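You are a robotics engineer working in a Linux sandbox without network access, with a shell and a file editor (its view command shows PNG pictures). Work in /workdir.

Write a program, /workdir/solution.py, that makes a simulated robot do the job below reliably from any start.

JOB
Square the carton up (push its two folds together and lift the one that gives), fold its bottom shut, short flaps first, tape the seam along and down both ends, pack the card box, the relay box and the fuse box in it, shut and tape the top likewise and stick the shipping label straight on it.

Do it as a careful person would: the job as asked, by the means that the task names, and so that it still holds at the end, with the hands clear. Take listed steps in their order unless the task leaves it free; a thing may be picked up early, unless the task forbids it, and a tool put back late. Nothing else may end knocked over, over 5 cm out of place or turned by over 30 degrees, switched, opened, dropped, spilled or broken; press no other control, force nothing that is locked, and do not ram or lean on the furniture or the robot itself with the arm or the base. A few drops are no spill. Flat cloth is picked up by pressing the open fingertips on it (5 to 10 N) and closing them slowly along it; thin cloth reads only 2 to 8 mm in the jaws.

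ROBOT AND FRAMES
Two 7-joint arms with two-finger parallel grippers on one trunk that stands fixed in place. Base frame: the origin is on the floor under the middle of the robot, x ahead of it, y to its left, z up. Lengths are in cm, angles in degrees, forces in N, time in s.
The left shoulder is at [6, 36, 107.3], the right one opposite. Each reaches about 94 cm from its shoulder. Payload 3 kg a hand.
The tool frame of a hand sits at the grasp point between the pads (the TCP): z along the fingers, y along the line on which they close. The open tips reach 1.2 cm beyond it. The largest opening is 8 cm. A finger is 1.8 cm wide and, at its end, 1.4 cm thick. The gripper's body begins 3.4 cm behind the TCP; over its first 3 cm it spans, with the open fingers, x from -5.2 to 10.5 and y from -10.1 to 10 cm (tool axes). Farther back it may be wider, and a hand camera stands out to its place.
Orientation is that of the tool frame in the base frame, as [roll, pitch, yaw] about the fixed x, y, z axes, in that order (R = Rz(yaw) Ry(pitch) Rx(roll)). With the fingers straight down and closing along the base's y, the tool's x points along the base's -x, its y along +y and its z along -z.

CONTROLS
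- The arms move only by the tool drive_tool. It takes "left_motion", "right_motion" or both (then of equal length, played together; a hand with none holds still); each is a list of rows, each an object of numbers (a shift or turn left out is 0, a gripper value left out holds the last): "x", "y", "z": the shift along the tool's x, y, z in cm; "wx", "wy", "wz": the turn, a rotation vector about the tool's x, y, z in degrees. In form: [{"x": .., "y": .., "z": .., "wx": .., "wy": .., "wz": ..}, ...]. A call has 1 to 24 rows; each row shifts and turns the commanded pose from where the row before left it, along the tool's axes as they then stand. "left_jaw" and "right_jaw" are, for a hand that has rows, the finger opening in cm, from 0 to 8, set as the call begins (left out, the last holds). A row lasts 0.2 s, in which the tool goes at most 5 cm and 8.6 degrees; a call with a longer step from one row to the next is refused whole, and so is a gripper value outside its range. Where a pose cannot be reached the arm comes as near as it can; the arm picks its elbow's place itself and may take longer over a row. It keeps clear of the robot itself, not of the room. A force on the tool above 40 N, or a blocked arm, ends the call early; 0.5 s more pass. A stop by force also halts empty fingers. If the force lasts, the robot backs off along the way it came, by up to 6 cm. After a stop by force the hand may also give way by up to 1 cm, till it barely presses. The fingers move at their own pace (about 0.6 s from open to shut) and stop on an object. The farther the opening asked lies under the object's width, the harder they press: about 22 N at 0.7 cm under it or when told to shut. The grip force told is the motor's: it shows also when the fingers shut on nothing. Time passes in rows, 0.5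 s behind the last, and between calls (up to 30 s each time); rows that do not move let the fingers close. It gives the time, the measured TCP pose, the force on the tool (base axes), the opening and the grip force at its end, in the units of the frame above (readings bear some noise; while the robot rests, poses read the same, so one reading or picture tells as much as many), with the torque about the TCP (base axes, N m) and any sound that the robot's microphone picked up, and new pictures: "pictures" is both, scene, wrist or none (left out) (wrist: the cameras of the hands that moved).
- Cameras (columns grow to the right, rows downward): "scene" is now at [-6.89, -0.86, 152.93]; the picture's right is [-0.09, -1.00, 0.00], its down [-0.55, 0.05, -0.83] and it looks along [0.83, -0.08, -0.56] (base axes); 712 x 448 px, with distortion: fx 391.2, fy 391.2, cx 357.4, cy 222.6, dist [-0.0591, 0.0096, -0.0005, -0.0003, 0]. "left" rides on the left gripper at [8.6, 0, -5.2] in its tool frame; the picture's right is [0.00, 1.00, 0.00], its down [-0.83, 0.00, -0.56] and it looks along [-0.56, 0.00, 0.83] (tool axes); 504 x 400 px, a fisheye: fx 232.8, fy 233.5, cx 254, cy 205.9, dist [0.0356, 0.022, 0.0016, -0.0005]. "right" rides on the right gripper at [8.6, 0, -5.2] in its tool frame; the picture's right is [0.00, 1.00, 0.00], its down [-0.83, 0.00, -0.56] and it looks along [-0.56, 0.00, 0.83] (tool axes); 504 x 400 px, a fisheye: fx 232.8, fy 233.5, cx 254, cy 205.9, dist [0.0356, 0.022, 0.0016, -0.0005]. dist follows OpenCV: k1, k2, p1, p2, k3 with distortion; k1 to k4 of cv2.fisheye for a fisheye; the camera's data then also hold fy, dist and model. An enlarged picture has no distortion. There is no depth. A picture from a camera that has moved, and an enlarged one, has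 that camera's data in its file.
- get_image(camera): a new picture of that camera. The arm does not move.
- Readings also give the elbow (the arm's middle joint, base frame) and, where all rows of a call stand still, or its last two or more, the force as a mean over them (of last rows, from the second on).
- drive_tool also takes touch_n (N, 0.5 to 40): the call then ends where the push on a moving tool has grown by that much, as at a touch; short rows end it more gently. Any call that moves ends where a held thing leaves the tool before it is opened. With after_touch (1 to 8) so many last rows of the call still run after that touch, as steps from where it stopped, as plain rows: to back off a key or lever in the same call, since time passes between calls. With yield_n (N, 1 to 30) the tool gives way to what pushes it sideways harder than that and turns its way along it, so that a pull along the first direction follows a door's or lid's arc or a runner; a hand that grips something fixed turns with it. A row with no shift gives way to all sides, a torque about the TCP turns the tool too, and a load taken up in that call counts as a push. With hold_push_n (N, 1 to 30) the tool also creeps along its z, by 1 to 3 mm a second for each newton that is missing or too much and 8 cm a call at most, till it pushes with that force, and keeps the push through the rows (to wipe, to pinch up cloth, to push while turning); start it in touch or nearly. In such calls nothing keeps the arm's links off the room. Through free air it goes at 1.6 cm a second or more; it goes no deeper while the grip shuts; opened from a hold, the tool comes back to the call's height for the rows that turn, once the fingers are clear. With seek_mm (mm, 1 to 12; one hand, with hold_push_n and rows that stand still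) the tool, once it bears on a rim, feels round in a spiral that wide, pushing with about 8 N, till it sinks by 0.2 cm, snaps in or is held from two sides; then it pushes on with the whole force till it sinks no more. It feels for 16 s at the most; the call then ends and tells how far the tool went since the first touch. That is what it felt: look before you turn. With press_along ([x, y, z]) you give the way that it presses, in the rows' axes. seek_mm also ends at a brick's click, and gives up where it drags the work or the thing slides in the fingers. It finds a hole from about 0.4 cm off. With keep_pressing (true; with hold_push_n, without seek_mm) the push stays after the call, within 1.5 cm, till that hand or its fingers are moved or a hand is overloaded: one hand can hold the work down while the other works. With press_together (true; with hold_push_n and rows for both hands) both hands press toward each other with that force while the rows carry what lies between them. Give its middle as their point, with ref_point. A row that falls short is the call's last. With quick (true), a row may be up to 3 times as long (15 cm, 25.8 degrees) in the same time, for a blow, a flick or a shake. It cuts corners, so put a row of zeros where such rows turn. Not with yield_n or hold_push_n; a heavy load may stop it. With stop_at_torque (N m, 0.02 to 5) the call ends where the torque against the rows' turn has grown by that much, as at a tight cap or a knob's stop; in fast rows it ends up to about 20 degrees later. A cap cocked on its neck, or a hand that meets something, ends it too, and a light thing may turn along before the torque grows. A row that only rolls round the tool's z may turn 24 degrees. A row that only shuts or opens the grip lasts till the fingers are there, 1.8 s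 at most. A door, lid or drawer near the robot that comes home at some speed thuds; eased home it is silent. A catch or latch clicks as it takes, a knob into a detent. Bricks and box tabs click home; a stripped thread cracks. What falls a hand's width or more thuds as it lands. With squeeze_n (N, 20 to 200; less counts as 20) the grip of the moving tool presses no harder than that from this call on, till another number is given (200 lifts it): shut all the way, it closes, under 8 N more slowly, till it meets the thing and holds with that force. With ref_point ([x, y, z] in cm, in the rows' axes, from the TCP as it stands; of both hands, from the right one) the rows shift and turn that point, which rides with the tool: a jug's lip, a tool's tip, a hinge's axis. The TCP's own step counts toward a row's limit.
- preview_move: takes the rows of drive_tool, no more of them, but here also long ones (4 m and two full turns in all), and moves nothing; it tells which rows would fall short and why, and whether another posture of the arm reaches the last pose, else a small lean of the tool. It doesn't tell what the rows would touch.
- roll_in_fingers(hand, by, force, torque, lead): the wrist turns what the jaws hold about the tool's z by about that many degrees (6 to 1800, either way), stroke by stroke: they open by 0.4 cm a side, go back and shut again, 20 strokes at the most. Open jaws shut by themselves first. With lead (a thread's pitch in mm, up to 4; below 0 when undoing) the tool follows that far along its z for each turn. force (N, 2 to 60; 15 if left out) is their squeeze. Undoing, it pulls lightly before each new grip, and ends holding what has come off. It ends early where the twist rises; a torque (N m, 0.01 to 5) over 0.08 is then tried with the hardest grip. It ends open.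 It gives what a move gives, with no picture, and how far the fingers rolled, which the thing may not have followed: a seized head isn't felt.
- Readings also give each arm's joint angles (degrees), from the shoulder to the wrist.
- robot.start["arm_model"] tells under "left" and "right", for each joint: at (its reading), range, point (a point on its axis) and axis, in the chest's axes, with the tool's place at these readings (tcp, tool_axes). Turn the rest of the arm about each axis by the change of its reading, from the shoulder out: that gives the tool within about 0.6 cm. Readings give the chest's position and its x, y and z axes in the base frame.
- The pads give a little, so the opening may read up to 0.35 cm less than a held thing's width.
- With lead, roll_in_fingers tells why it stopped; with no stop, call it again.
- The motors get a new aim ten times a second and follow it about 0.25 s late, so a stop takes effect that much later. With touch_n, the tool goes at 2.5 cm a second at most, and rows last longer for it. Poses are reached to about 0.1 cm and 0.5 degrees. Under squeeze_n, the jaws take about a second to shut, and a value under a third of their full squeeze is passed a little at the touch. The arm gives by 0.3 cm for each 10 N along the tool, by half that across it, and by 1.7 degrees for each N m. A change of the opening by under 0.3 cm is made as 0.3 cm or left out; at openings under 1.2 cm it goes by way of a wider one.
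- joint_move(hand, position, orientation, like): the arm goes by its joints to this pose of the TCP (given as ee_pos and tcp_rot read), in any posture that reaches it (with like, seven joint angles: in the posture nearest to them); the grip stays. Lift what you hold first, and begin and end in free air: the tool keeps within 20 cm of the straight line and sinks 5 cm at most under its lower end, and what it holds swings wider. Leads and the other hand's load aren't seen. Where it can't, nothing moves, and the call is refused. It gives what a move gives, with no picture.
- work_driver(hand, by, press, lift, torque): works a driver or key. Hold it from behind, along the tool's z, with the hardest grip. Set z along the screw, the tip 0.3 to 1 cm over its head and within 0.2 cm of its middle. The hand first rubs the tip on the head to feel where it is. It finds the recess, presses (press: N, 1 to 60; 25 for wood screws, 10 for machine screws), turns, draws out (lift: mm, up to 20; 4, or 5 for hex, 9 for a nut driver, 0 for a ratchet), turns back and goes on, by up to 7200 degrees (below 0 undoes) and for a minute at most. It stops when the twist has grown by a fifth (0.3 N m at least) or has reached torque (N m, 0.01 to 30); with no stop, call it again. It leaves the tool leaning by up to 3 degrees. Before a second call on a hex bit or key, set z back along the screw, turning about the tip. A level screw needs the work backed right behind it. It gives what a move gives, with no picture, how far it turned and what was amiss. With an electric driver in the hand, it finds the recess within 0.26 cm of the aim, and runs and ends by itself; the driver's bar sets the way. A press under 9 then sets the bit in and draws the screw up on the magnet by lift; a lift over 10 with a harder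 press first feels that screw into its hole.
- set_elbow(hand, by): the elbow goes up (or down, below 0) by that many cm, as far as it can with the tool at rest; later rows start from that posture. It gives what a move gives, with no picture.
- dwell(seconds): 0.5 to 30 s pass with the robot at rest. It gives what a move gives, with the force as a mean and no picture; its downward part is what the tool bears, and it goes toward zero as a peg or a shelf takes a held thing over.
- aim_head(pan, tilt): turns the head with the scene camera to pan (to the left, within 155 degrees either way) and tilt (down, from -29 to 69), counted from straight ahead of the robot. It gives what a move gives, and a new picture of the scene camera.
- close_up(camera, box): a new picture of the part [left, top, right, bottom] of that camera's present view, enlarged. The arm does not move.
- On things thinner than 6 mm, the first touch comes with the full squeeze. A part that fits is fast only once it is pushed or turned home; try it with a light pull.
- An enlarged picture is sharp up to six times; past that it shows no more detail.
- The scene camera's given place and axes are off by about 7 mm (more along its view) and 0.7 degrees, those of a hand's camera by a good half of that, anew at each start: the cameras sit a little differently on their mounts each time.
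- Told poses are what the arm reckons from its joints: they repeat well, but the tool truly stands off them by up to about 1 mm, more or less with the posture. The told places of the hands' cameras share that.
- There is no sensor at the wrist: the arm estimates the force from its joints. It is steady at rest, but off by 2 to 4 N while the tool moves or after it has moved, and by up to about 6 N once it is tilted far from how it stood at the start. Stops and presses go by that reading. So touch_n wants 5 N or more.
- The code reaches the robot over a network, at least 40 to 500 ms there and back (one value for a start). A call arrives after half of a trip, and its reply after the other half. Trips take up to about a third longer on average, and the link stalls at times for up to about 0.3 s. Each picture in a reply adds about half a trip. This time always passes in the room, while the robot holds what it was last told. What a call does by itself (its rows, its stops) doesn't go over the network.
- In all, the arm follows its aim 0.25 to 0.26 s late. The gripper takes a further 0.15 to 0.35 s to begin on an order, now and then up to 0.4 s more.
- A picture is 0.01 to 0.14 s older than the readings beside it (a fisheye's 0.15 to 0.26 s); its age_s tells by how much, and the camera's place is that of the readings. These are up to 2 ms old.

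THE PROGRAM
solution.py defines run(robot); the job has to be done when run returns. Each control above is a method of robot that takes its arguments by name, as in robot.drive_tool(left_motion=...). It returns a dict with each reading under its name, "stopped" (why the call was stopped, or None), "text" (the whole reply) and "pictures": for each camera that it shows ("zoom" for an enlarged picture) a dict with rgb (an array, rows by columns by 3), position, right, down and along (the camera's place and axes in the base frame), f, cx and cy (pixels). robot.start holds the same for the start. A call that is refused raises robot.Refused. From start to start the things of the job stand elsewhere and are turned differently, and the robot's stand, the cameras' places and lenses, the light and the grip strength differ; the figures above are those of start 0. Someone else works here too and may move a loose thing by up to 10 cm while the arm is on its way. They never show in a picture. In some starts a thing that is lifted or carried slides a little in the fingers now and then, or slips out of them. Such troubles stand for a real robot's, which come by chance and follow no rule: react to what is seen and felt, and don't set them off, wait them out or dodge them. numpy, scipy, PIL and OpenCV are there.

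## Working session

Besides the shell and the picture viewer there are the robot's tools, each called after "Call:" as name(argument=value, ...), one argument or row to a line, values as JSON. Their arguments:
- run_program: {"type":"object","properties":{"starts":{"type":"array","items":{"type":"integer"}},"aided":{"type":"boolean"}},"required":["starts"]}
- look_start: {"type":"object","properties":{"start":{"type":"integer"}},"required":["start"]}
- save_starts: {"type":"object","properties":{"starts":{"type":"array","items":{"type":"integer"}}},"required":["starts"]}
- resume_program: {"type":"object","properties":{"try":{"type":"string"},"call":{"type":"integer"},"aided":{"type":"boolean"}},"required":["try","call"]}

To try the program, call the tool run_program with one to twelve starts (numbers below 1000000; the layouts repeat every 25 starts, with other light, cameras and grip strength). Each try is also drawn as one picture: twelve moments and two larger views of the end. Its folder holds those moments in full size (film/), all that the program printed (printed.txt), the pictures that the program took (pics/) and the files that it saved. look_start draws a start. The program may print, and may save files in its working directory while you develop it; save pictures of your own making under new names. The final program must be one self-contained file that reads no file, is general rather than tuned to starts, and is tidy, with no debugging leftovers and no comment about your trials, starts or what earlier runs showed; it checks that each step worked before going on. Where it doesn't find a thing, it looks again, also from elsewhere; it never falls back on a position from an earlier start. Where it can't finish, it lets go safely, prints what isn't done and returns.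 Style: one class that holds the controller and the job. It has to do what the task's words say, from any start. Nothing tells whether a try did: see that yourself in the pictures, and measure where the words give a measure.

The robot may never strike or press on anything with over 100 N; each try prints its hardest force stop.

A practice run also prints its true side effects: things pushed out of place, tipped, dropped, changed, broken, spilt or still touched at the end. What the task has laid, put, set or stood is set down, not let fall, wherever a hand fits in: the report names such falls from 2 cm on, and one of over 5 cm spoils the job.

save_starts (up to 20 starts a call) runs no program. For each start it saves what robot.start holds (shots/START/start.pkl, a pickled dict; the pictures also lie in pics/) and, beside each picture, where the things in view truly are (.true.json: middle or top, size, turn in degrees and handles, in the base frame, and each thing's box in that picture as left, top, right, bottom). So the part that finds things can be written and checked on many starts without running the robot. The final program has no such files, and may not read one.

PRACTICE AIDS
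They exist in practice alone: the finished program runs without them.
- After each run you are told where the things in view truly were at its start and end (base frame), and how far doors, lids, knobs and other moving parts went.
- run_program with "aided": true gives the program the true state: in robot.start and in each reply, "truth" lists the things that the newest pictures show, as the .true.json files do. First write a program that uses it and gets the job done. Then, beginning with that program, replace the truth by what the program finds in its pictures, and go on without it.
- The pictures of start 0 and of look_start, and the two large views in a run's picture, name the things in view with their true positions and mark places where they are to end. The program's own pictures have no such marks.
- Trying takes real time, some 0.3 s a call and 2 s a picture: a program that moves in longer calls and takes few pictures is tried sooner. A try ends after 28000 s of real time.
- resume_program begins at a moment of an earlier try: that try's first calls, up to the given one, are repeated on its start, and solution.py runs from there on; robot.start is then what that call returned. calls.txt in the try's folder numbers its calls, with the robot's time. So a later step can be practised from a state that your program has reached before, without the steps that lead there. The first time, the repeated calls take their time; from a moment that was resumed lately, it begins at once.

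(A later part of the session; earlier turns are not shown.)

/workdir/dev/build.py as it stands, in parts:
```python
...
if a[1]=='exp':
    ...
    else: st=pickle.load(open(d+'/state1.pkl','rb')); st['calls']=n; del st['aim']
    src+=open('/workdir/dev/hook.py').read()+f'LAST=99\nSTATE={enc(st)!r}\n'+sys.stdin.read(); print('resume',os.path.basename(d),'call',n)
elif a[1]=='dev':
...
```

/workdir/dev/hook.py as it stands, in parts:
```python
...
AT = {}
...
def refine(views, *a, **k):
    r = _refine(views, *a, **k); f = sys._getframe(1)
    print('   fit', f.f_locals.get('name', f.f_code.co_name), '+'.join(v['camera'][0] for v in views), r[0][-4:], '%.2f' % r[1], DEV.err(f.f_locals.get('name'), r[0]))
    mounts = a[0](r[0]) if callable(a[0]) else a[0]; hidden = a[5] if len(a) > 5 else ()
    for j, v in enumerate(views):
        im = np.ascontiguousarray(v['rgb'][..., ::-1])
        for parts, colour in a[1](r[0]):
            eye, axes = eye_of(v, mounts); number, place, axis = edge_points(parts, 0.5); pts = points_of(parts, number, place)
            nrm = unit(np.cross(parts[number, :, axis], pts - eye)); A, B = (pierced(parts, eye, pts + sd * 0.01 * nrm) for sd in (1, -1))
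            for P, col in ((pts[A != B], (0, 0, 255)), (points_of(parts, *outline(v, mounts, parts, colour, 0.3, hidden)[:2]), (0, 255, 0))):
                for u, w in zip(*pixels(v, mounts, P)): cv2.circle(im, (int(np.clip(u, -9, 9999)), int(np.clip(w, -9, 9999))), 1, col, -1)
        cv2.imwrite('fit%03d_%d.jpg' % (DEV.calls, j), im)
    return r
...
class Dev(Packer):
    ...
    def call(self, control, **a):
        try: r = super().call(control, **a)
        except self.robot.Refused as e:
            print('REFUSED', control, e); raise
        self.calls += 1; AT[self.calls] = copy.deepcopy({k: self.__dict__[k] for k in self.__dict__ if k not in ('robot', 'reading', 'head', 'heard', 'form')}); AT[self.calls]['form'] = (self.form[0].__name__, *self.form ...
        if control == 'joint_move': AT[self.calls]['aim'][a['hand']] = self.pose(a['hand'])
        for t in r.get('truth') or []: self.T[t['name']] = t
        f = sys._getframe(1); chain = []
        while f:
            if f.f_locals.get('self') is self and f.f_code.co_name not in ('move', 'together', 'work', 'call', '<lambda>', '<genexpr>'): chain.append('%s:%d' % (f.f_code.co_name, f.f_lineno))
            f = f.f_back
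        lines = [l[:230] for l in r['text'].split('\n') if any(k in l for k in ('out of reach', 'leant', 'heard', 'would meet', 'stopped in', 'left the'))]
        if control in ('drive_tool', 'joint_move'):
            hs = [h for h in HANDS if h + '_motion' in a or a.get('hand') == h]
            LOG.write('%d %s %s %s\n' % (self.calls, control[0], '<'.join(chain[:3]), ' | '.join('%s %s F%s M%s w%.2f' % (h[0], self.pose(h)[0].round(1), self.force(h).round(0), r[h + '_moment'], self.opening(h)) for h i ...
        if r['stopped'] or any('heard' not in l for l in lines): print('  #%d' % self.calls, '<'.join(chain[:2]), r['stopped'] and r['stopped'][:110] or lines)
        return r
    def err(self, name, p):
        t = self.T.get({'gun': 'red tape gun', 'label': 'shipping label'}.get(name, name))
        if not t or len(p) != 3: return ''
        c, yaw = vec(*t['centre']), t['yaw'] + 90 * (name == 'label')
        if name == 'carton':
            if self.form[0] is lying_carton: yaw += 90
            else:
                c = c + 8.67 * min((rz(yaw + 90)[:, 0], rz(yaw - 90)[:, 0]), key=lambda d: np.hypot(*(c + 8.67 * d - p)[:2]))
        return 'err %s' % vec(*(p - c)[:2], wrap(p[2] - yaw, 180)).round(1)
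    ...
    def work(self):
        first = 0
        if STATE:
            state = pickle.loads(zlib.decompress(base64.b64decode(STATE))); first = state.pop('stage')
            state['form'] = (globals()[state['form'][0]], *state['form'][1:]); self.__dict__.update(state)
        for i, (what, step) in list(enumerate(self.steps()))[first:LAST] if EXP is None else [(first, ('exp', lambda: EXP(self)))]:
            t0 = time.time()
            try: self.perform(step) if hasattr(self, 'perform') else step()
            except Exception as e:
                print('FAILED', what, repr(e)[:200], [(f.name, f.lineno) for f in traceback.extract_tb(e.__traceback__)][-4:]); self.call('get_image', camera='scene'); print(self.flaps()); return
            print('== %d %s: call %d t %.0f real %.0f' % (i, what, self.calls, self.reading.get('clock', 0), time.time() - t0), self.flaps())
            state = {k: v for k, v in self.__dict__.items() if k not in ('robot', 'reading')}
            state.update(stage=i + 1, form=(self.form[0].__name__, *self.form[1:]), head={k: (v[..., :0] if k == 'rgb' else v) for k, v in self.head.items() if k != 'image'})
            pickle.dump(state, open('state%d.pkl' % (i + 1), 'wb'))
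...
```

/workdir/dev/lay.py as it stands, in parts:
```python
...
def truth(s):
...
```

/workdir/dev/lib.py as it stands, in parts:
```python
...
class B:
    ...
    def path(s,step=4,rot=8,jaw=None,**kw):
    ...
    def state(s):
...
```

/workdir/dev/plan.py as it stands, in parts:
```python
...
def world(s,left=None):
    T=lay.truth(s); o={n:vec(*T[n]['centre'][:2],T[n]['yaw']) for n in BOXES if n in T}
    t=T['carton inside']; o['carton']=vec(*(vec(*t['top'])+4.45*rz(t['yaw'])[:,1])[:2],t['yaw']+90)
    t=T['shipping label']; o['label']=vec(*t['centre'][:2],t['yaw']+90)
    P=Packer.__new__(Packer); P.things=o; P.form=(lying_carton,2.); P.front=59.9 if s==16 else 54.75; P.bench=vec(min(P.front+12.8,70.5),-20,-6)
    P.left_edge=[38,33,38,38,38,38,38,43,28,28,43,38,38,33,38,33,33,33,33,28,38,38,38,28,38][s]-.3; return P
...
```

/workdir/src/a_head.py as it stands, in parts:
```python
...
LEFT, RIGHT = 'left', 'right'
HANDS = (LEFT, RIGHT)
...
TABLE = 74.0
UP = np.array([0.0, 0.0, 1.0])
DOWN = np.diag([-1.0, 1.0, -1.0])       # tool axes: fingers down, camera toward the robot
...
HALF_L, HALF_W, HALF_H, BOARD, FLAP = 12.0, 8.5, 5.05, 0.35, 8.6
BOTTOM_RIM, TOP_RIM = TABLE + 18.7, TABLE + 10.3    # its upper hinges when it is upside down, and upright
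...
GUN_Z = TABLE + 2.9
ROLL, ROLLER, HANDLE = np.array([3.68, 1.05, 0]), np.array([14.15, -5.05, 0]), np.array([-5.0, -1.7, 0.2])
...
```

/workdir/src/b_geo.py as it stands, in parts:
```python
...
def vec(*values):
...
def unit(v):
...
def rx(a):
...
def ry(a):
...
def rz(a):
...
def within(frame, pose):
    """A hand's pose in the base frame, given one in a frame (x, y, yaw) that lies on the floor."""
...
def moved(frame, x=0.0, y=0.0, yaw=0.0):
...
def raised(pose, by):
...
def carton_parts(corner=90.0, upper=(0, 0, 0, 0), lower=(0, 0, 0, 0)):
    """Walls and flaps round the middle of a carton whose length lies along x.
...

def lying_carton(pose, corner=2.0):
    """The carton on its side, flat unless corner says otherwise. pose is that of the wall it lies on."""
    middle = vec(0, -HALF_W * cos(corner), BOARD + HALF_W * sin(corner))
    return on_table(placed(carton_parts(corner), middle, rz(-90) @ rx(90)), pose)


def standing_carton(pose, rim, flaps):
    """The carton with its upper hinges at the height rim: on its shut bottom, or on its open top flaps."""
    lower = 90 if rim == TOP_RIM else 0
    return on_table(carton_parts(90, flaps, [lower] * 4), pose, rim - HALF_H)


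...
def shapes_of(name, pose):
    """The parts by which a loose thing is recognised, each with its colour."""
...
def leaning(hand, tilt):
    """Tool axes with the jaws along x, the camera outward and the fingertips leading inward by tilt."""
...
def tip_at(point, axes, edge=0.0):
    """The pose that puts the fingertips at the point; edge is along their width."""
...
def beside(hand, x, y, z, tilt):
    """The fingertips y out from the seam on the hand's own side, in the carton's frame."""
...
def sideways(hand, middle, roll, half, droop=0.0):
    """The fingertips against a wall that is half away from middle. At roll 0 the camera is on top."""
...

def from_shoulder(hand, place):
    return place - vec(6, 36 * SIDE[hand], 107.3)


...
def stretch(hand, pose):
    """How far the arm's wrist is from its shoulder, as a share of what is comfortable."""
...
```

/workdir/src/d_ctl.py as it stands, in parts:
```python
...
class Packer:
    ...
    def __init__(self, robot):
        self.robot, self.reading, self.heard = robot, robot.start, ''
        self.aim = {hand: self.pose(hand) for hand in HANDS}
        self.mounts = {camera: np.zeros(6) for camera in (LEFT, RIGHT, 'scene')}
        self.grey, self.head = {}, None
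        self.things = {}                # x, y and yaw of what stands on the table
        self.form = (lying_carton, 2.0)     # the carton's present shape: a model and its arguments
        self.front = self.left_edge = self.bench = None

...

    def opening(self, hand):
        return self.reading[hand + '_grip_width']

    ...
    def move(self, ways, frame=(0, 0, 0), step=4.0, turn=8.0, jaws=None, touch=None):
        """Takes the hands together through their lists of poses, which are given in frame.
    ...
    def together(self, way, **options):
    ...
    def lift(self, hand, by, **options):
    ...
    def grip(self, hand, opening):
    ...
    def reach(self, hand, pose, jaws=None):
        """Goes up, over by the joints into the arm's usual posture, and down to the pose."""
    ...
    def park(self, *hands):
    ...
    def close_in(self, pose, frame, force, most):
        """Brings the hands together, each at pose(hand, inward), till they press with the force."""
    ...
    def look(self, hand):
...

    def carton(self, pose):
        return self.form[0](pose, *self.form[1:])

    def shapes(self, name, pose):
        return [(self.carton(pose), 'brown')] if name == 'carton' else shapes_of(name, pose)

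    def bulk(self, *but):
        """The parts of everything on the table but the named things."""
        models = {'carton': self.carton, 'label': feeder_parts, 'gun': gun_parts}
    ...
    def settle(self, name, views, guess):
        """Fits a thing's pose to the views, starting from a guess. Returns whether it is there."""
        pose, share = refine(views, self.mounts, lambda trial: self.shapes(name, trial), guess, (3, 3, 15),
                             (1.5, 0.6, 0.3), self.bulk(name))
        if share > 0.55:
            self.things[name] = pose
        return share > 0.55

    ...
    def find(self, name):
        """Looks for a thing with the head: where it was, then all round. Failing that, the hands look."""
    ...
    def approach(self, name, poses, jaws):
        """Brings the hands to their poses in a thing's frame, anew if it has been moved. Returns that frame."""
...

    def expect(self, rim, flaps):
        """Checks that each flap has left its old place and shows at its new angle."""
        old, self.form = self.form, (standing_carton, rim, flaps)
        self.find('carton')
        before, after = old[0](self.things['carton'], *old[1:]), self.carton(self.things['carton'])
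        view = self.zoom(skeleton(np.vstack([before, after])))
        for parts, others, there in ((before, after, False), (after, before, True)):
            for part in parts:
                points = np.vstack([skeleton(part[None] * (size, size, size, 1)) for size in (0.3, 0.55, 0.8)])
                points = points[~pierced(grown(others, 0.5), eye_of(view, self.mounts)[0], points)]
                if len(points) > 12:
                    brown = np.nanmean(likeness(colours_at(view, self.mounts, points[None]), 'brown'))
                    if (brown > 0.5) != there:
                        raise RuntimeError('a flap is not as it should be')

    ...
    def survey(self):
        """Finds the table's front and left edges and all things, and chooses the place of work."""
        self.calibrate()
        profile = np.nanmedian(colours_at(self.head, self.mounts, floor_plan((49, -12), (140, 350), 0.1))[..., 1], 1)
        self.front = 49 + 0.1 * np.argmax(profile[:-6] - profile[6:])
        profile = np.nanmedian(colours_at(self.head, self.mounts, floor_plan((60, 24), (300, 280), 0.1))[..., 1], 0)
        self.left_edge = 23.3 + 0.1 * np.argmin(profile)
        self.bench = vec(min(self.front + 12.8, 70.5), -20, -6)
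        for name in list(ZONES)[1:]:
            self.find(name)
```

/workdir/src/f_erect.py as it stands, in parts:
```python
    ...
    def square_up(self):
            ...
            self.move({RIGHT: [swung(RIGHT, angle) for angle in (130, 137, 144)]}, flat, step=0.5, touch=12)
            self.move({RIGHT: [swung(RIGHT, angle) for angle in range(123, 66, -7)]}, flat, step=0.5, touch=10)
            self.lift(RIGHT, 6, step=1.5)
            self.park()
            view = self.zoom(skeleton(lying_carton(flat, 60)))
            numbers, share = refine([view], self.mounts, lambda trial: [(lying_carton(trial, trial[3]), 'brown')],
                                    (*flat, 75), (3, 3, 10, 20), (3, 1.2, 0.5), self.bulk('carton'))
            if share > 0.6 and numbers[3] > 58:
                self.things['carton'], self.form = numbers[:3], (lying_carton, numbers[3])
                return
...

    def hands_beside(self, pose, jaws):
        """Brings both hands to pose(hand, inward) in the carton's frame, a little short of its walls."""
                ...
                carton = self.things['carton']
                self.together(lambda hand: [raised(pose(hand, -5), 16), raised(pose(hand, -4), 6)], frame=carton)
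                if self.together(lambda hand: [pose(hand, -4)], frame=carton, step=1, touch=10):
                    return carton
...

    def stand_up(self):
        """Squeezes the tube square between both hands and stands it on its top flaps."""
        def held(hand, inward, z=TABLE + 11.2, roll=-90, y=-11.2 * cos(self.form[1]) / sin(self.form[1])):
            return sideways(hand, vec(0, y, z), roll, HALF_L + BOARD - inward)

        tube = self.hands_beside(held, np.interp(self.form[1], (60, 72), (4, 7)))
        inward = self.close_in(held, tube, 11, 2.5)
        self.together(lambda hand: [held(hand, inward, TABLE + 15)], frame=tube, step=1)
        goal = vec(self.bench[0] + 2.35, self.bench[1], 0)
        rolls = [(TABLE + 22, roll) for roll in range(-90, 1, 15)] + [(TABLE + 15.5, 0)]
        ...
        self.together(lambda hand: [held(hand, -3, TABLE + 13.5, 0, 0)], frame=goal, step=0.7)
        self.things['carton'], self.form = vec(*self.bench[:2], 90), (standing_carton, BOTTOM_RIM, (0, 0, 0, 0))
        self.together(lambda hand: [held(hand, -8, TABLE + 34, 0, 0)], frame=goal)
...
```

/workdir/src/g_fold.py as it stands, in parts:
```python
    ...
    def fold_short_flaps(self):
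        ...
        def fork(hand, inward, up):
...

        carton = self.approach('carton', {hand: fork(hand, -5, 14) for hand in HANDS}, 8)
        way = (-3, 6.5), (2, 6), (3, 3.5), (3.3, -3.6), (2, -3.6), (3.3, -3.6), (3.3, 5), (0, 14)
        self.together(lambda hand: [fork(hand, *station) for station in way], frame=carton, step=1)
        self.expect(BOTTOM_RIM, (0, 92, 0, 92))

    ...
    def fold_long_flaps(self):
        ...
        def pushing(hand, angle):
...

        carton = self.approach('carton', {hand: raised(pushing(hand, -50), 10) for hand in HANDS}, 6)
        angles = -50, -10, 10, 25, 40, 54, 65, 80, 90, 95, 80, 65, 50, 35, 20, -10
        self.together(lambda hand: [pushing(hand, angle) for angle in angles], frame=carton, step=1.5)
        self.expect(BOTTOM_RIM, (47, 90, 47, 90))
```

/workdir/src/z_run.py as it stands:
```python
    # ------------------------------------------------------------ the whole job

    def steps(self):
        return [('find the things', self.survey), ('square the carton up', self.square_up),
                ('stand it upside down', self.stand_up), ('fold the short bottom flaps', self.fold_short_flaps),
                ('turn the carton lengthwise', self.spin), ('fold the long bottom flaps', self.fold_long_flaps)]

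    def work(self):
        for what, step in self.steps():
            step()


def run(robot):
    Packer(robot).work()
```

View /workdir/pics/s.png

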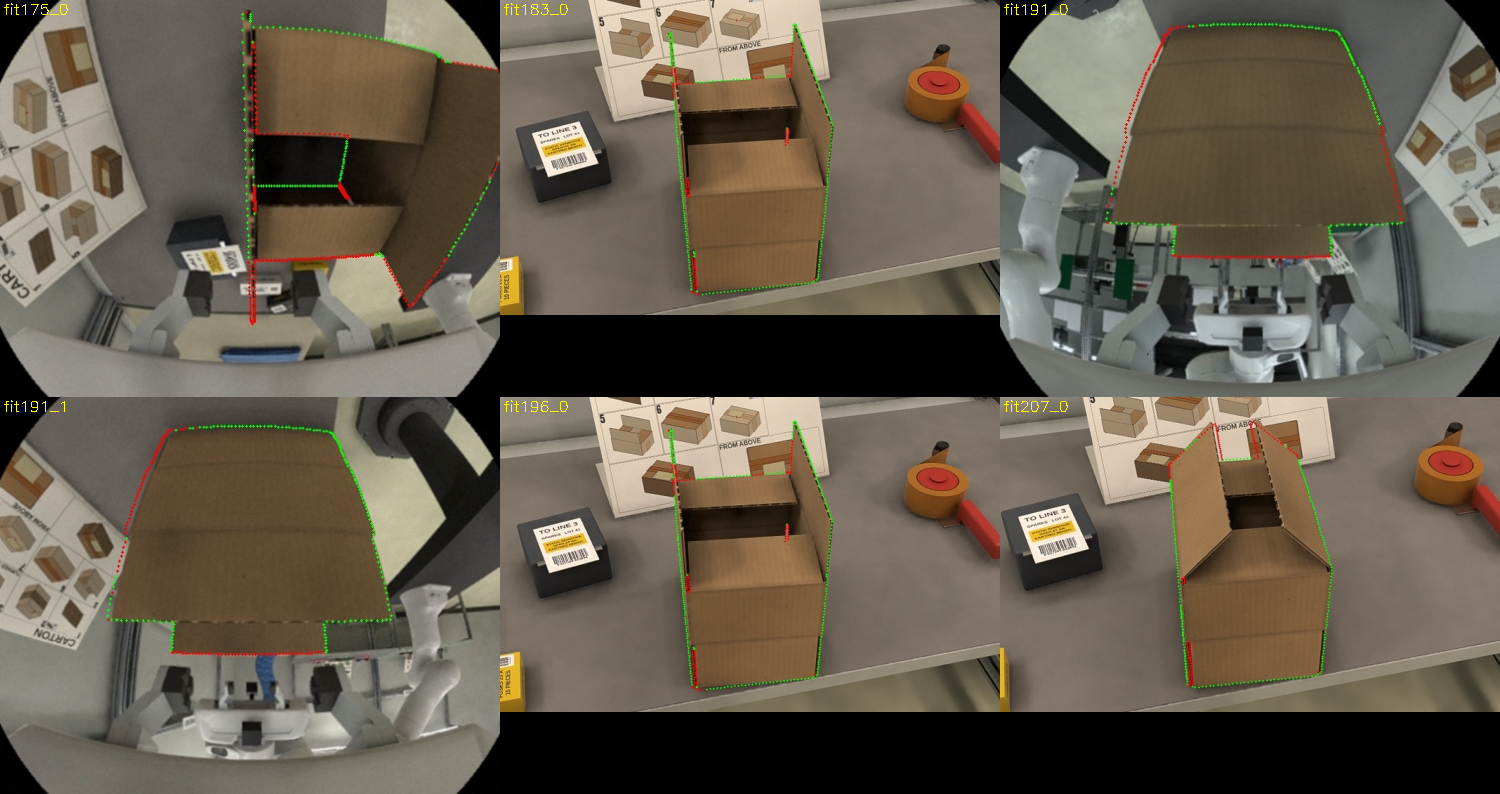

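```bash
cd /workdir; cat > dev/ed.py <<'E'
def sub(f,a,b,n=1):
    f='/workdir/'+f; s=open(f).read(); assert s.count(a)>=1,(f,a); open(f,'w').write(s.replace(a,b) if n==0 else s.replace(a,b,n))
E
python3 - <<'E'
import sys; sys.path.insert(0,'dev')
from ed import sub
sub('src/b_geo.py',"def lying_carton(pose, corner=2.0):\n    \"\"\"The carton on its side, flat unless corner says otherwise. pose","def lying_carton(pose, corner):\n    \"\"\"The carton on its side. pose")
sub('src/b_geo.py',"def standing_carton(pose, rim, flaps):","def standing_carton(pose, rim, corner, flaps):")
sub('src/b_geo.py',"carton_parts(90, flaps, [lower] * 4)","carton_parts(corner, flaps, [lower] * 4)")
sub('src/d_ctl.py',"        self.form = (lying_carton, 2.0)     # the carton's present shape: a model and its arguments\n",
"""        self.rim = None                 # the height of the carton's upper hinges, once it stands
        self.angles = vec(2, 0, 0, 0, 0)    # the angle between its walls, and those of its upper flaps
""")
sub('src/d_ctl.py',"""    def carton(self, pose):
        return self.form[0](pose, *self.form[1:])

    def shapes(self, name, pose):
        return [(self.carton(pose), 'brown')] if name == 'carton' else shapes_of(name, pose)
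""","""    def carton(self, pose):
        \"\"\"The carton's parts in its present shape. Five angles after x, y and yaw stand for another shape.\"\"\"
        corner, *flaps = pose[3:] if len(pose) > 3 else self.angles
        return standing_carton(pose, self.rim, corner, flaps) if self.rim else lying_carton(pose, corner)

    def shapes(self, name, pose):
        return [(self.carton(pose), 'brown')] if name == 'carton' else shapes_of(name, pose)
""")
sub('src/d_ctl.py',"""        pose, share = refine(views, self.mounts, lambda trial: self.shapes(name, trial), guess, (3, 3, 15),
                             (1.5, 0.6, 0.3), self.bulk(name))
        if share > 0.55:
            self.things[name] = pose
""","""        if name == 'carton' and self.rim:
            guess = (*guess, *self.angles)
        pose, share = refine(views, self.mounts, lambda trial: self.shapes(name, trial), guess,
                             (3, 3, 15, 2, 4, 4, 4, 4)[:len(guess)], (1.5, 0.6, 0.3), self.bulk(name))
        if share > 0.55:
            self.things[name] = pose[:3]
""")
sub('src/d_ctl.py',"def expect(self, rim, flaps):","def expect(self, *flaps):")
sub('src/d_ctl.py',"old, self.form = self.form, (standing_carton, rim, flaps)","old, self.angles = self.angles, vec(90, *flaps)")
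sub('src/d_ctl.py',"before, after = old[0](self.things['carton'], *old[1:]), self.carton(self.things['carton'])","before, after = self.carton((*self.things['carton'], *old)), self.carton(self.things['carton'])")
sub('src/f_erect.py',"self.things['carton'], self.form = numbers[:3], (lying_carton, numbers[3])","self.things['carton'], self.angles[0] = numbers[:3], numbers[3]")
sub('src/f_erect.py',"self.form[1]","self.angles[0]",0)
sub('src/f_erect.py',"self.things['carton'], self.form = vec(*self.bench[:2], 90), (standing_carton, BOTTOM_RIM, (0, 0, 0, 0))","self.things['carton'], self.rim, self.angles[0] = vec(*self.bench[:2], 90), BOTTOM_RIM, 90")
sub('src/g_fold.py',"""        way = (-3, 6.5), (2, 6), (3, 3.5), (3.3, -3.6), (2, -3.6), (3.3, -3.6), (3.3, 5), (0, 14)
        self.together(lambda hand: [fork(hand, *station) for station in way], frame=carton, step=1)
        self.expect(BOTTOM_RIM, (0, 92, 0, 92))""","""        for way in (((-3, 6.5), (2, 6), (3, 3.5), (3.3, -3.6), (2, -3.6)), ((3.3, -3.6), (3.3, 5), (0, 14))):
            self.together(lambda hand: [fork(hand, *station) for station in way], frame=carton, step=1)
        self.expect(0, 90, 0, 90)""")
sub('src/g_fold.py',"""        angles = -50, -10, 10, 25, 40, 54, 65, 80, 90, 95, 80, 65, 50, 35, 20, -10
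        self.together(lambda hand: [pushing(hand, angle) for angle in angles], frame=carton, step=1.5)
        self.expect(BOTTOM_RIM, (47, 90, 47, 90))""","""        for angles in (range(-50, 96, 13), (95,), range(80, -11, -15)):
            self.together(lambda hand: [pushing(hand, angle) for angle in angles], frame=carton, step=1.5)
        self.expect(45, 90, 45, 90)""")
sub('dev/hook.py',"'heard', 'form')}); AT[self.calls]['form'] = (self.form[0].__name__, *self.form[1:])","'heard')})")
sub('dev/hook.py',"if self.form[0] is lying_carton:","if not self.rim:")
sub('dev/hook.py',"state['form'] = (globals()[state['form'][0]], *state['form'][1:]); self.__dict__.update(state)","""if 'form' in state:
                f = state.pop('form'); state['rim'], state['angles'] = (None, vec(f[1], 0, 0, 0, 0)) if len(f) == 2 else (f[1], vec(90, *f[2]))
            self.__dict__.update(state)""")
sub('dev/hook.py',"form=(self.form[0].__name__, *self.form[1:]), ","")
sub('dev/hook.py',"if not t or len(p) != 3: return ''","if not t or len(p) not in (3, 8): return ''\n        p = p[:3]")
sub('dev/hook.py',"r[0][-4:], '%.2f'","r[0][-4:] if len(r[0]) > 8 else r[0].round(1), '%.2f'")
sub('dev/plan.py',"P.form=(lying_carton,2.)","P.rim=None; P.angles=vec(2,0,0,0,0)")
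E
python3 - <<'E'
import sys,glob; sys.path.insert(0,'/workdir/dev')
import lay, numpy as np
exec(''.join(open(f).read() for f in sorted(glob.glob('/workdir/src/*.py'))))
np.set_printoptions(precision=1,suppress=True,linewidth=200)
for s in range(25):
    T=lay.truth(s); print(s,[ (n[:12],t.get('centre'),t.get('yaw'),t.get('size')) for n,t in T.items() if 'gun' in n or 'sheet' in n or 'sign' in n or 'instr' in n])
print(list(T))
UPR=np.array([[0,1,0],[0,0,-1],[-1,0,0.]])
def taping(x,z,lean,grasp):
    gun=ry(-lean)@UPR; return vec(x,0,z)+gun@(grasp[0]-ROLLER),gun@grasp[1]
g=(HANDLE,ry(-20)@DOWN)
for bx in (67.5,70.5):
  for top in (92.9,84.5):
    print(bx,top,[round(stretch(RIGHT,within((bx,-20,-6),taping(x,top+z,l,g))),2) for x,z,l in ((14.5,8,-2),(14.5,-5.4,-2),(13.4,.7,-2),(0,.7,5),(-13,-6.4,60))])
E
cat dev/lay.py | head -20
```

```text
0 []
1 []
2 []
3 []
4 [('red tape gun', [80.8, -56.4, 76.9], 0.0, [30.7, 12.5, 5.8])]
5 [('red tape gun', [76.7, -56.0, 76.9], 9.0, [30.7, 12.5, 5.8])]
6 []
7 [('red tape gun', [78.3, -54.3, 76.9], 32.0, [30.7, 12.5, 5.8])]
8 []
9 []
10 [('red tape gun', [75.7, -55.6, 76.9], 10.0, [30.7, 12.5, 5.8])]
11 []
12 []
13 []
14 []
15 []
16 []
17 []
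18 []
19 []
20 [('red tape gun', [75.7, -60.6, 76.9], 10.0, [30.7, 12.5, 5.8])]
21 []
22 []
23 []
24 []
['card box', 'carton inside', 'relay box', 'fuse box', 'shipping label', 'carton back bottom flap', 'carton right bottom flap', 'carton back wall', 'carton front bottom flap', 'carton left bottom flap', 'carton left wall', 'carton back top flap', 'carton front top flap', 'carton left top flap']
67.5 92.9 [1.02, 0.99, 0.99, 0.76, 0.26]
67.5 84.5 [1.0, 0.99, 0.97, 0.74, 0.3]
70.5 92.9 [1.06, 1.03, 1.03, 0.8, 0.3]
70.5 84.5 [1.04, 1.03, 1.02, 0.78, 0.34]
import sys; sys.path.insert(0,'/workdir/dev')
from lib import *
import json,glob
def truth(s):
    T={}
    for f in sorted(glob.glob(f'/workdir/shots/{s}/pics/*.true.json')):
        d=json.load(open(f))
        for t in (d if isinstance(d,list) else d.get('things',d)): T[t['name']]=t
    return T
def rect(c,sz,yaw):
    R=Rz(yaw)[:2,:2]; return np.array([V(*c[:2])+R@V(a*sz[0]/2,b*sz[1]/2) for a,b in((1,1),(1,-1),(-1,-1),(-1,1))])
if __name__=='__main__':
    ims=[]
    for s in range(25):
        T=truth(s); m=np.full((150,290,3),255,np.uint8); px=lambda P:np.int32(np.stack([(50-P[...,1])*2.2,(112-P[...,0])*2.2],-1))
        cv2.line(m,tuple(px(V(54.5,50))),tuple(px(V(54.5,-90))),(200,200,200)); cv2.line(m,tuple(px(V(45,0))),tuple(px(V(110,0))),(200,200,200))
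        ci=T.get('carton inside'); yaw=ci['yaw']; ex=Rz(yaw)@V(1,0,0); ey=Rz(yaw)@V(0,1,0); c=V(*ci['top'])+4.5*ey
        cv2.polylines(m,[px(rect(c+8.5*ex,(41,27.4),yaw))],1,(30,90,160),1)
        lf=c-12*ex
        for n,col in (('card box',(0,0,0)),('relay box',(200,100,0)),('fuse box',(0,190,220)),('label feeder',(120,120,120)),('shipping label',(0,200,0)),('red tape gun',(0,0,255))):
```

```bash
cd /workdir; python3 - <<'E'
import sys; sys.path.insert(0,'dev')
from ed import sub
sub('src/d_ctl.py',"vec(min(self.front + 12.8, 70.5), -20, -6)","vec(min(self.front + 12.8, 68), -20, -6)")
sub('src/f_erect.py',"goal = vec(self.bench[0] + 2.35, self.bench[1], 0)","goal = vec(min(self.front + 12.8, 70.5) + 2.35, self.bench[1], 0)")
sub('src/f_erect.py',"vec(*self.bench[:2], 90), BOTTOM_RIM","moved(goal, -2.35, 0, 90), BOTTOM_RIM")
sub('src/d_ctl.py',"""    def opening(self, hand):""","""    def moment(self, hand):
        return vec(*self.reading[hand + '_moment'])

    def opening(self, hand):""")
sub('src/b_geo.py',"""def from_shoulder(""","""def taping(x, z, lean, grasp):
    \"\"\"The pose that holds the gun's roller on the seam at x and z, with the handle leaning toward the robot.\"\"\"
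    gun = ry(-lean) @ rx(90) @ rz(-90)
    return vec(x, 0, z) + gun @ (grasp[0] - ROLLER), gun @ grasp[1]


def from_shoulder(""")
sub('src/z_run.py',"self.fold_long_flaps)]","""self.fold_long_flaps),
                ('tape the bottom', self.tape), ('turn the carton upright', self.turn_over),
                ('open its top', self.spread_flaps)]""")
E
cat > src/h_tape.py <<'E'

    # ------------------------------------------------------------ taping

    def grip_gun(self, along):
        """Grips the gun's handle at a place along it. Returns the hand's pose in the gun's frame on the floor."""
        grasp = vec(along, HANDLE[1], GUN_Z + HANDLE[2]), ry(-20) @ DOWN
        gun = self.approach('gun', {RIGHT: (grasp[0] + (-4, 0, 11), grasp[1])}, 5)
        self.move({RIGHT: [raised(grasp, 4)]}, gun, step=2)
        if self.move({RIGHT: [grasp]}, gun, step=1, touch=10):
            self.grip(RIGHT, 0)
        if abs(self.opening(RIGHT) - 2.2) > 0.4:
            raise RuntimeError('the gun is not in the hand')
        return grasp

    def slide_gun(self, goal):
        grasp = self.grip_gun(-10)
        self.move({RIGHT: [grasp]}, goal, step=0.7)
        self.things['gun'] = goal
        self.grip(RIGHT, 5)
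        self.lift(RIGHT, 11, step=2)

    def tape(self):
        """Fetches the gun, tapes the seam and lays the gun back."""
        self.park(LEFT)
        for _ in range(3):
            handle = within(self.things['gun'], (HANDLE + GUN_Z * UP, ry(-20) @ DOWN))
            excess = 70 * (stretch(RIGHT, handle) - 0.99)
            if excess > 0.7:
                self.slide_gun(self.things['gun'] - excess * unit(from_shoulder(RIGHT, handle[0]) * (1, 1, 0)))
        grasp = self.grip_gun(HANDLE[0])
        self.lift(RIGHT, 14, step=2)
        held = HANDLE, grasp[1]
        ready = within(moved(self.bench, 0, -18), taping(-3, self.rim + 11, 0, held))
        self.move({RIGHT: [ready]})
        self.lay_tape(held)
        self.move({RIGHT: [ready, within(self.things['gun'], raised(grasp, 14))]})
        self.move({RIGHT: [raised(grasp, 3)]}, self.things['gun'], step=2.5)
        self.move({RIGHT: [grasp]}, self.things['gun'], step=0.7, touch=10)
        self.grip(RIGHT, 5)
        self.lift(RIGHT, 11, step=2)
        self.expect(90, 90, 90, 90)

    def lay_tape(self, held):
        """Rolls the tape up the far wall, along the seam and down the near wall, and cuts it there."""
        def roll(*stations, step=0.8):
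            self.move({RIGHT: [taping(x, top + z, lean, held) for x, z, lean in stations]}, carton, step=step, turn=4)

        def astride(z):
            return tip_at(vec(-7.7, 0, top + z), rz(-35) @ ry(-32) @ DOWN, 0.9)

        def aside(z):
            return tip_at(vec(4, 5.8, top + z), leaning(LEFT, 35), 0.9)

        top, end = self.rim + 0.2, HALF_L + BOARD
        self.reach(LEFT, within(self.things['carton'], astride(9)), 8)
        self.settle('carton', [self.look(LEFT)], self.things['carton'])
        carton = self.things['carton']
        self.move({LEFT: [astride(-0.4)]}, carton, step=1)
        roll((6, 11, 0), (end + 2.2, 6, 0), step=3)
        roll((end + 2.2, -5.4, 0), step=1.5)
        free = self.moment(RIGHT)[1]
        for x in np.arange(end + 1, end - 1, -0.2):
            roll((x, -5.4, 0))
            if free - self.moment(RIGHT)[1] > 0.6:
                break
        self.heard = ''
        roll((x, -0.6, 0))
        print('far', x - end, self.heard)
        roll((x + 0.6, -0.3, 0), (x + 0.6, 0.7, 0), (end, 1.4, 0), (end - 0.85, 0.6, 0))
        roll((2.5, 0.6, 0))
        self.move({LEFT: [astride(4), (vec(-7, 12, top + 8), rz(-55) @ ry(-32) @ DOWN), aside(5)]}, carton)
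        self.move({LEFT: [aside(-0.5)]}, carton, step=1, jaws=6)
        roll((-4.2, 0.6, 10), (-11.7, 0.6, 15))
        roll((-12.9, 1.1, 25), (-13.8, 0.4, 40), (-13.9, -0.9, 55), (-13.9, -1.3, 60), (-12.9, -1.3, 60))
        roll((-12.9, -6.4, 60))
        self.heard = ''
        for lean in (52, 46, 40, 34, 28):
            roll((-13.1, -6.4, lean))
            if 'snap' in self.heard:
                break
        print('cut', lean, self.heard)
        roll((-15.5, -6.4, lean), (-18, -4, lean), (-20, 8, lean), step=2)
        self.move({LEFT: [aside(10)]}, carton, step=2)
        self.park(LEFT)
E
cat > src/i_pack.py <<'E'

    # ------------------------------------------------------------ packing

    def turn_over(self):
        """Takes the carton by its long walls and rolls it upright."""
        def held(hand, inward, x=2.5, z=TABLE + 12, roll=-180):
            return sideways(hand, vec(x, 0, z), roll, HALF_W + BOARD - inward, 8)

        carton = self.hands_beside(held, 7, 2.5)
        inward = self.close_in(held, carton, 12, 2.5)
        self.together(lambda hand: [held(hand, inward, z=TABLE + 21)], frame=carton, step=2)
        rolls = [(TABLE + 22, roll) for roll in range(-180, 1, 15)] + [(TABLE + 9, 0)]
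        self.together(lambda hand: [held(hand, inward, -2.5, z, roll) for z, roll in rolls], frame=self.bench, step=2, turn=6)
        self.together(lambda hand: [held(hand, inward, -2.5, TABLE + 7, 0)], frame=self.bench, step=0.4)
        self.together(lambda hand: [held(hand, -3, -2.5, TABLE + 7, 0)], frame=self.bench, step=0.7)
        self.things['carton'], self.rim, self.angles = self.bench, TOP_RIM, vec(90, 0, 0, 0, 0)
        self.together(lambda hand: [held(hand, -7, -2.5, TABLE + 28, 0)], frame=self.bench)
        self.find('carton')

    def spread_flaps(self):
        """Bends the long top flaps outward, to make room for the hand."""
        def hooked(hand, y, z, tilt):
            return beside(hand, 0, y, TOP_RIM + z, tilt)

        carton = self.approach('carton', {hand: hooked(hand, 14, 17, 20) for hand in HANDS}, 4)
        for way in (((6.5, 11.7, 15), (6.5, 6.2, 15), (10, 6.2, 10), (13, 4.7, 10), (14.5, 1.7, 10), (14.5, 0, 10)),
                    ((14.5, 5, 10), (16, 14, 10))):
            self.together(lambda hand: [hooked(hand, *station) for station in way], frame=carton, step=2)
        self.expect(-45, 0, -45, 0)
E
python3 - <<'E'
import sys; sys.path.insert(0,'/workdir/dev')
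from ed import sub
sub('src/f_erect.py',"def hands_beside(self, pose, jaws):","def hands_beside(self, pose, jaws, margin):")
sub('src/f_erect.py',"raised(pose(hand, -5), 16), raised(pose(hand, -4), 6)]","raised(pose(hand, -margin - 1), 16), raised(pose(hand, -margin), 6)]")
sub('src/f_erect.py',"[pose(hand, -4)], frame=carton","[pose(hand, -margin)], frame=carton")
sub('src/f_erect.py',"(60, 72), (4, 7)))","(60, 72), (4, 7)), 4)")
E
python3 -c "
import glob
exec(''.join(open(f).read() for f in sorted(glob.glob('/workdir/src/*.py'))))
print((rx(90)@rz(-90)).round(2))"
python3 dev/build.py dev 99 047 3
```

```text
[[ 0.  1.  0.]
 [-0.  0. -1.]
 [-1.  0.  0.]]
resume 047_start0 call 155
1214 lines
```

Call:
resume_program(
  try="047_start0",
  call=155,
  aided=true,
)

```text
start 0: the program ran to its end; ended at 367 s after 47 calls; force stops 0; side effects: none; picture: runs/051_start0/film.png
truly, at the start (base frame, cm): card box middle [64.8, 27.5, 75.8], turned 29.0 degrees; carton inside top [72.0, -17.6, 82.8], turned -99.0 degrees; relay box middle [69.8, 1.3, 75.4], turned -180.0 degrees; fuse box middle [68.4, 10.9, 75.6], turned 76.0 degrees; shipping label middle [84.0, 4.9, 81.5], turned -79.0 degrees; carton back bottom flap middle [64.4, -33.5, 75.2], turned to 0.0 degrees (shut 90.0, open 0.0); carton front bottom flap middle [67.1, -16.8, 74.2], turned to 0.0 degrees (shut 90.0, open 0.0); carton right bottom flap middle [64.2, -37.0, 74.5], turned to -0.0 degrees (shut 90.0, open 0.0); carton left bottom flap middle [68.1, -13.3, 74.9], turned to 0.0 degrees (shut 90.0, open 0.0); carton back wall middle [73.6, -35.0, 75.2], turned to 178.0 degrees (shut 90.0, open 0.0); carton left wall middle [77.0, -14.8, 74.9], turned to 2.0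 degrees (shut 90.0, open 0.0); label feeder middle [86.5, 5.4, 77.7], turned -79.0 degrees
truly, at the end (base frame, cm): carton middle [68.0, -11.5, 87.6], turned 175.0 degrees; card box middle [64.8, 27.5, 75.8], turned 29.0 degrees; carton inside top [67.3, -20.1, 92.1], turned 175.0 degrees; relay box middle [74.4, 21.0, 75.4], turned -180.0 degrees; fuse box middle [62.5, 14.9, 75.6], turned 0.0 degrees; shipping label middle [84.0, 4.9, 81.5], turned -79.0 degrees; carton back bottom flap middle [66.8, -25.6, 95.7], turned to 46.7 degrees (shut 90.0, open 0.0)
truly, parts that move: carton back bottom flap turns from 90 (shut) to 0 (open) degrees: 0 at the start, -0.2 to 90.3 on the way, 46.7 at the end; carton front bottom flap turns from 90 (shut) to 0 (open) degrees: 0 at the start, 0 to 89.9 on the way, 46.5 at the end; carton right bottom flap turns from 90 (shut) to 0 (open) degrees: -0 at the start, -0 to 165.3 on the way, 87.5 at the end; carton left bottom flap turns from 90 (shut) to 0 (open) degrees: 0 at the start, 0 to 169.7 on the way, 89.4 at the end; carton back wall turns from 90 (shut) to 0 (open) degrees: 178 at the start, 88 to 178 on the way, 90.3 at the end; carton left wall turns from 90 (shut) to 0 (open) degrees: 2 at the start, 2 to 92 on the way, 89.7 at the end; carton right wall turns from 90 (shut) to 0 (open) degrees: 90.1 at the start, 88.7 to 92 on the way, 89.7 at the end; carton left top flap turns from 90 (shut) to 0 (open) degrees: 0 at the start, 0 to 0 on the way, 0 at the end
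   fit carton l+r [ 67.5 -20.   89.5  90.3  -0.   -0.   -0.1   0.8] 0.94 err [-0.1  0.  -0.5]
   fit carton s [ 67.6 -20.2  90.1  88.6   2.9  90.   -2.6  90. ] 0.97 err [ 0.  -0.2  0.1]
   flap False 122 0.00
== 3 fold the short bottom flaps: call 172 t 315 real 23 bw=91 lb=90 bb=-0 fb=0 rb=88 lw=89 rw=89 lt=0 bt=0 ft=0 rt=-0
   fit carton r [ 67.6 -19.9  90.6  88.4   0.2  90.    0.9  83.6] 0.93 err [-0.   0.1  0.6]
   fit carton s [ 67.  -20.   -6.2  92.2   0.8  90.9  -0.   89. ] 0.82 err [ 0.  -0.1 -0.2]
== 4 turn the carton lengthwise: call 184 t 337 real 19 bw=89 lb=89 bb=-0 fb=0 rb=87 lw=91 rw=91 lt=0 bt=-0 ft=0 rt=-0
   fit carton l+r [ 67.  -20.1  -4.7  90.1   0.2  90.   -1.1  90. ] 0.77 err [ 0.  -0.2  1.3]
   fit carton s [ 67.1 -20.1  -5.2  90.8  53.1  90.3  45.7  90. ] 0.86 err [-0.2  0.  -0.2]
   flap False 202 0.02
   flap False 48 0.55
FAILED fold the long bottom flaps RuntimeError('a flap is not as it should be') [('work', 1196), ('fold_long_flaps', 1001), ('expect', 718)]
bw=90 lb=89 bb=47 fb=46 rb=88 lw=90 rw=90 lt=0 bt=0 ft=1 rt=-0
```

```bash
cd /workdir; python3 - <<'E'
import sys; sys.path.insert(0,'/workdir/dev')
from ed import sub
sub('src/d_ctl.py',"if (brown > 0.5) != there:","if brown < 0.6 if there else brown > 0.9:")
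E
python3 dev/build.py dev 99 051 5
```

```text
resume 051_start0 call 184
1214 lines
```

Call:
resume_program(
  try="051_start0",
  call=184,
  aided=true,
)

```text
start 0: the program ran to its end; ended at 544 s after 107 calls; force stops 0; side effects: none; picture: runs/052_start0/film.png
truly, at the start (base frame, cm): card box middle [64.8, 27.5, 75.8], turned 29.0 degrees; carton inside top [72.0, -17.6, 82.8], turned -99.0 degrees; relay box middle [69.8, 1.3, 75.4], turned -180.0 degrees; fuse box middle [68.4, 10.9, 75.6], turned 76.0 degrees; shipping label middle [84.0, 4.9, 81.5], turned -79.0 degrees; carton back bottom flap middle [64.4, -33.5, 75.2], turned to 0.0 degrees (shut 90.0, open 0.0); carton front bottom flap middle [67.1, -16.8, 74.2], turned to 0.0 degrees (shut 90.0, open 0.0); carton right bottom flap middle [64.2, -37.0, 74.5], turned to -0.0 degrees (shut 90.0, open 0.0); carton left bottom flap middle [68.1, -13.3, 74.9], turned to 0.0 degrees (shut 90.0, open 0.0); carton back wall middle [73.6, -35.0, 75.2], turned to 178.0 degrees (shut 90.0, open 0.0); carton left wall middle [77.0, -14.8, 74.9], turned to 2.0 degrees (shut 90.0, open 0.0); label feeder middle [86.5, 5.4, 77.7], turned -79.0 degrees
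truly, at the end (base frame, cm): carton middle [68.5, -11.4, 79.2], turned -7.0 degrees; card box middle [64.8, 27.5, 75.8], turned 29.0 degrees; relay box middle [74.4, 21.0, 75.4], turned -180.0 degrees; fuse box middle [62.5, 14.9, 75.6], turned 0.0 degrees; shipping label middle [84.0, 4.9, 81.5], turned -79.0 degrees; carton back top flap middle [66.1, -31.7, 87.3], turned to -45.5 degrees (shut 90.0, open 0.0)
truly, parts that move: carton back bottom flap turns from 90 (shut) to 0 (open) degrees: 0 at the start, -0.2 to 90.3 on the way, 90.2 at the end; carton front bottom flap turns from 90 (shut) to 0 (open) degrees: 0 at the start, 0 to 90.3 on the way, 90.2 at the end; carton right bottom flap turns from 90 (shut) to 0 (open) degrees: -0 at the start, -0 to 165.3 on the way, 90 at the end; carton left bottom flap turns from 90 (shut) to 0 (open) degrees: 0 at the start, 0 to 169.7 on the way, 90 at the end; carton back wall turns from 90 (shut) to 0 (open) degrees: 178 at the start, 88 to 178 on the way, 90.4 at the end; carton left wall turns from 90 (shut) to 0 (open) degrees: 2 at the start, 2 to 92 on the way, 89.6 at the end; carton right wall turns from 90 (shut) to 0 (open) degrees: 90.1 at the start, 88.7 to 92 on the way, 89.6 at the end; carton left top flap turns from 90 (shut) to 0 (open) degrees: 0 at the start, 0 to 0 on the way, -0 at the end
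   fit carton l+r [ 67.  -20.1  -4.8  90.2   0.2  90.   -1.1  90. ] 0.78 err [ 0.  -0.2  1.2]
   fit carton s [ 67.1 -20.2  -5.1  90.8  53.5  90.3  45.4  90. ] 0.86 err [-0.1 -0.  -0.1]
   flap False 202 0.02
   flap False 48 0.56
   flap True 27 1.00
   flap True 27 1.00
== 5 fold the long bottom flaps: call 201 t 365 real 19 bw=90 fb=46 rb=88 lb=89 bb=47 lw=90 rw=90 ft=1 rt=-0 lt=0 bt=0
   fit gun r [ 86.2 -62.    0.2] 0.95 err [-0.  -0.   0.2]
   fit carton l [ 67.1 -20.2  -5.   91.3  47.7  90.1  45.9  90. ] 0.91 err [-0.  -0.1  0. ]
far -0.19999999999999574 heard: rip
cut 28 
   fit carton s [ 67.1 -20.   -4.9  90.3  87.4  90.   90.7  90. ] 0.79 err [-0.3 -0.1 -0.9]
   flap False 27 0.85
   flap False 27 0.05
== 6 tape the bottom: call 253 t 470 real 112 bw=90 fb=90 rb=90 lb=90 bb=90 lw=90 rw=90 ft=2 rt=-0 lt=0 bt=1
   fit carton l+r [ 67.2 -20.1  -5.6  89.3  90.   90.   90.   90. ] 0.80 err [-0.2 -0.2 -1.6]
   fit carton s [ 67.4 -20.1  -7.1  90.8   1.5   2.1   0.3   0. ] 0.89 err [-0.1 -0.1 -0.1]
== 7 turn the carton upright: call 275 t 518 real 41 bw=90 fb=90 rb=90 lb=90 bb=90 lw=90 rw=90 ft=1 rt=-0 lt=0 bt=1
   fit carton l+r [ 67.6 -20.   -7.2  90.1  -0.5   2.2  -0.5   1.4] 1.00 err [ 0.  -0.  -0.2]
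   fit carton s [ 67.2 -20.   -7.2  90.4 -44.8   1.5 -44.1   0. ] 0.90 err [-0.2 -0.  -0.2]
   flap False 27 0.00
   flap False 21 0.06
   flap True 168 0.89
   flap True 249 0.88
== 8 open its top: call 291 t 543 real 18 bw=90 fb=90 rb=90 lb=90 bb=90 lw=90 rw=90 ft=-45 rt=-0 lt=-0 bt=-46
```

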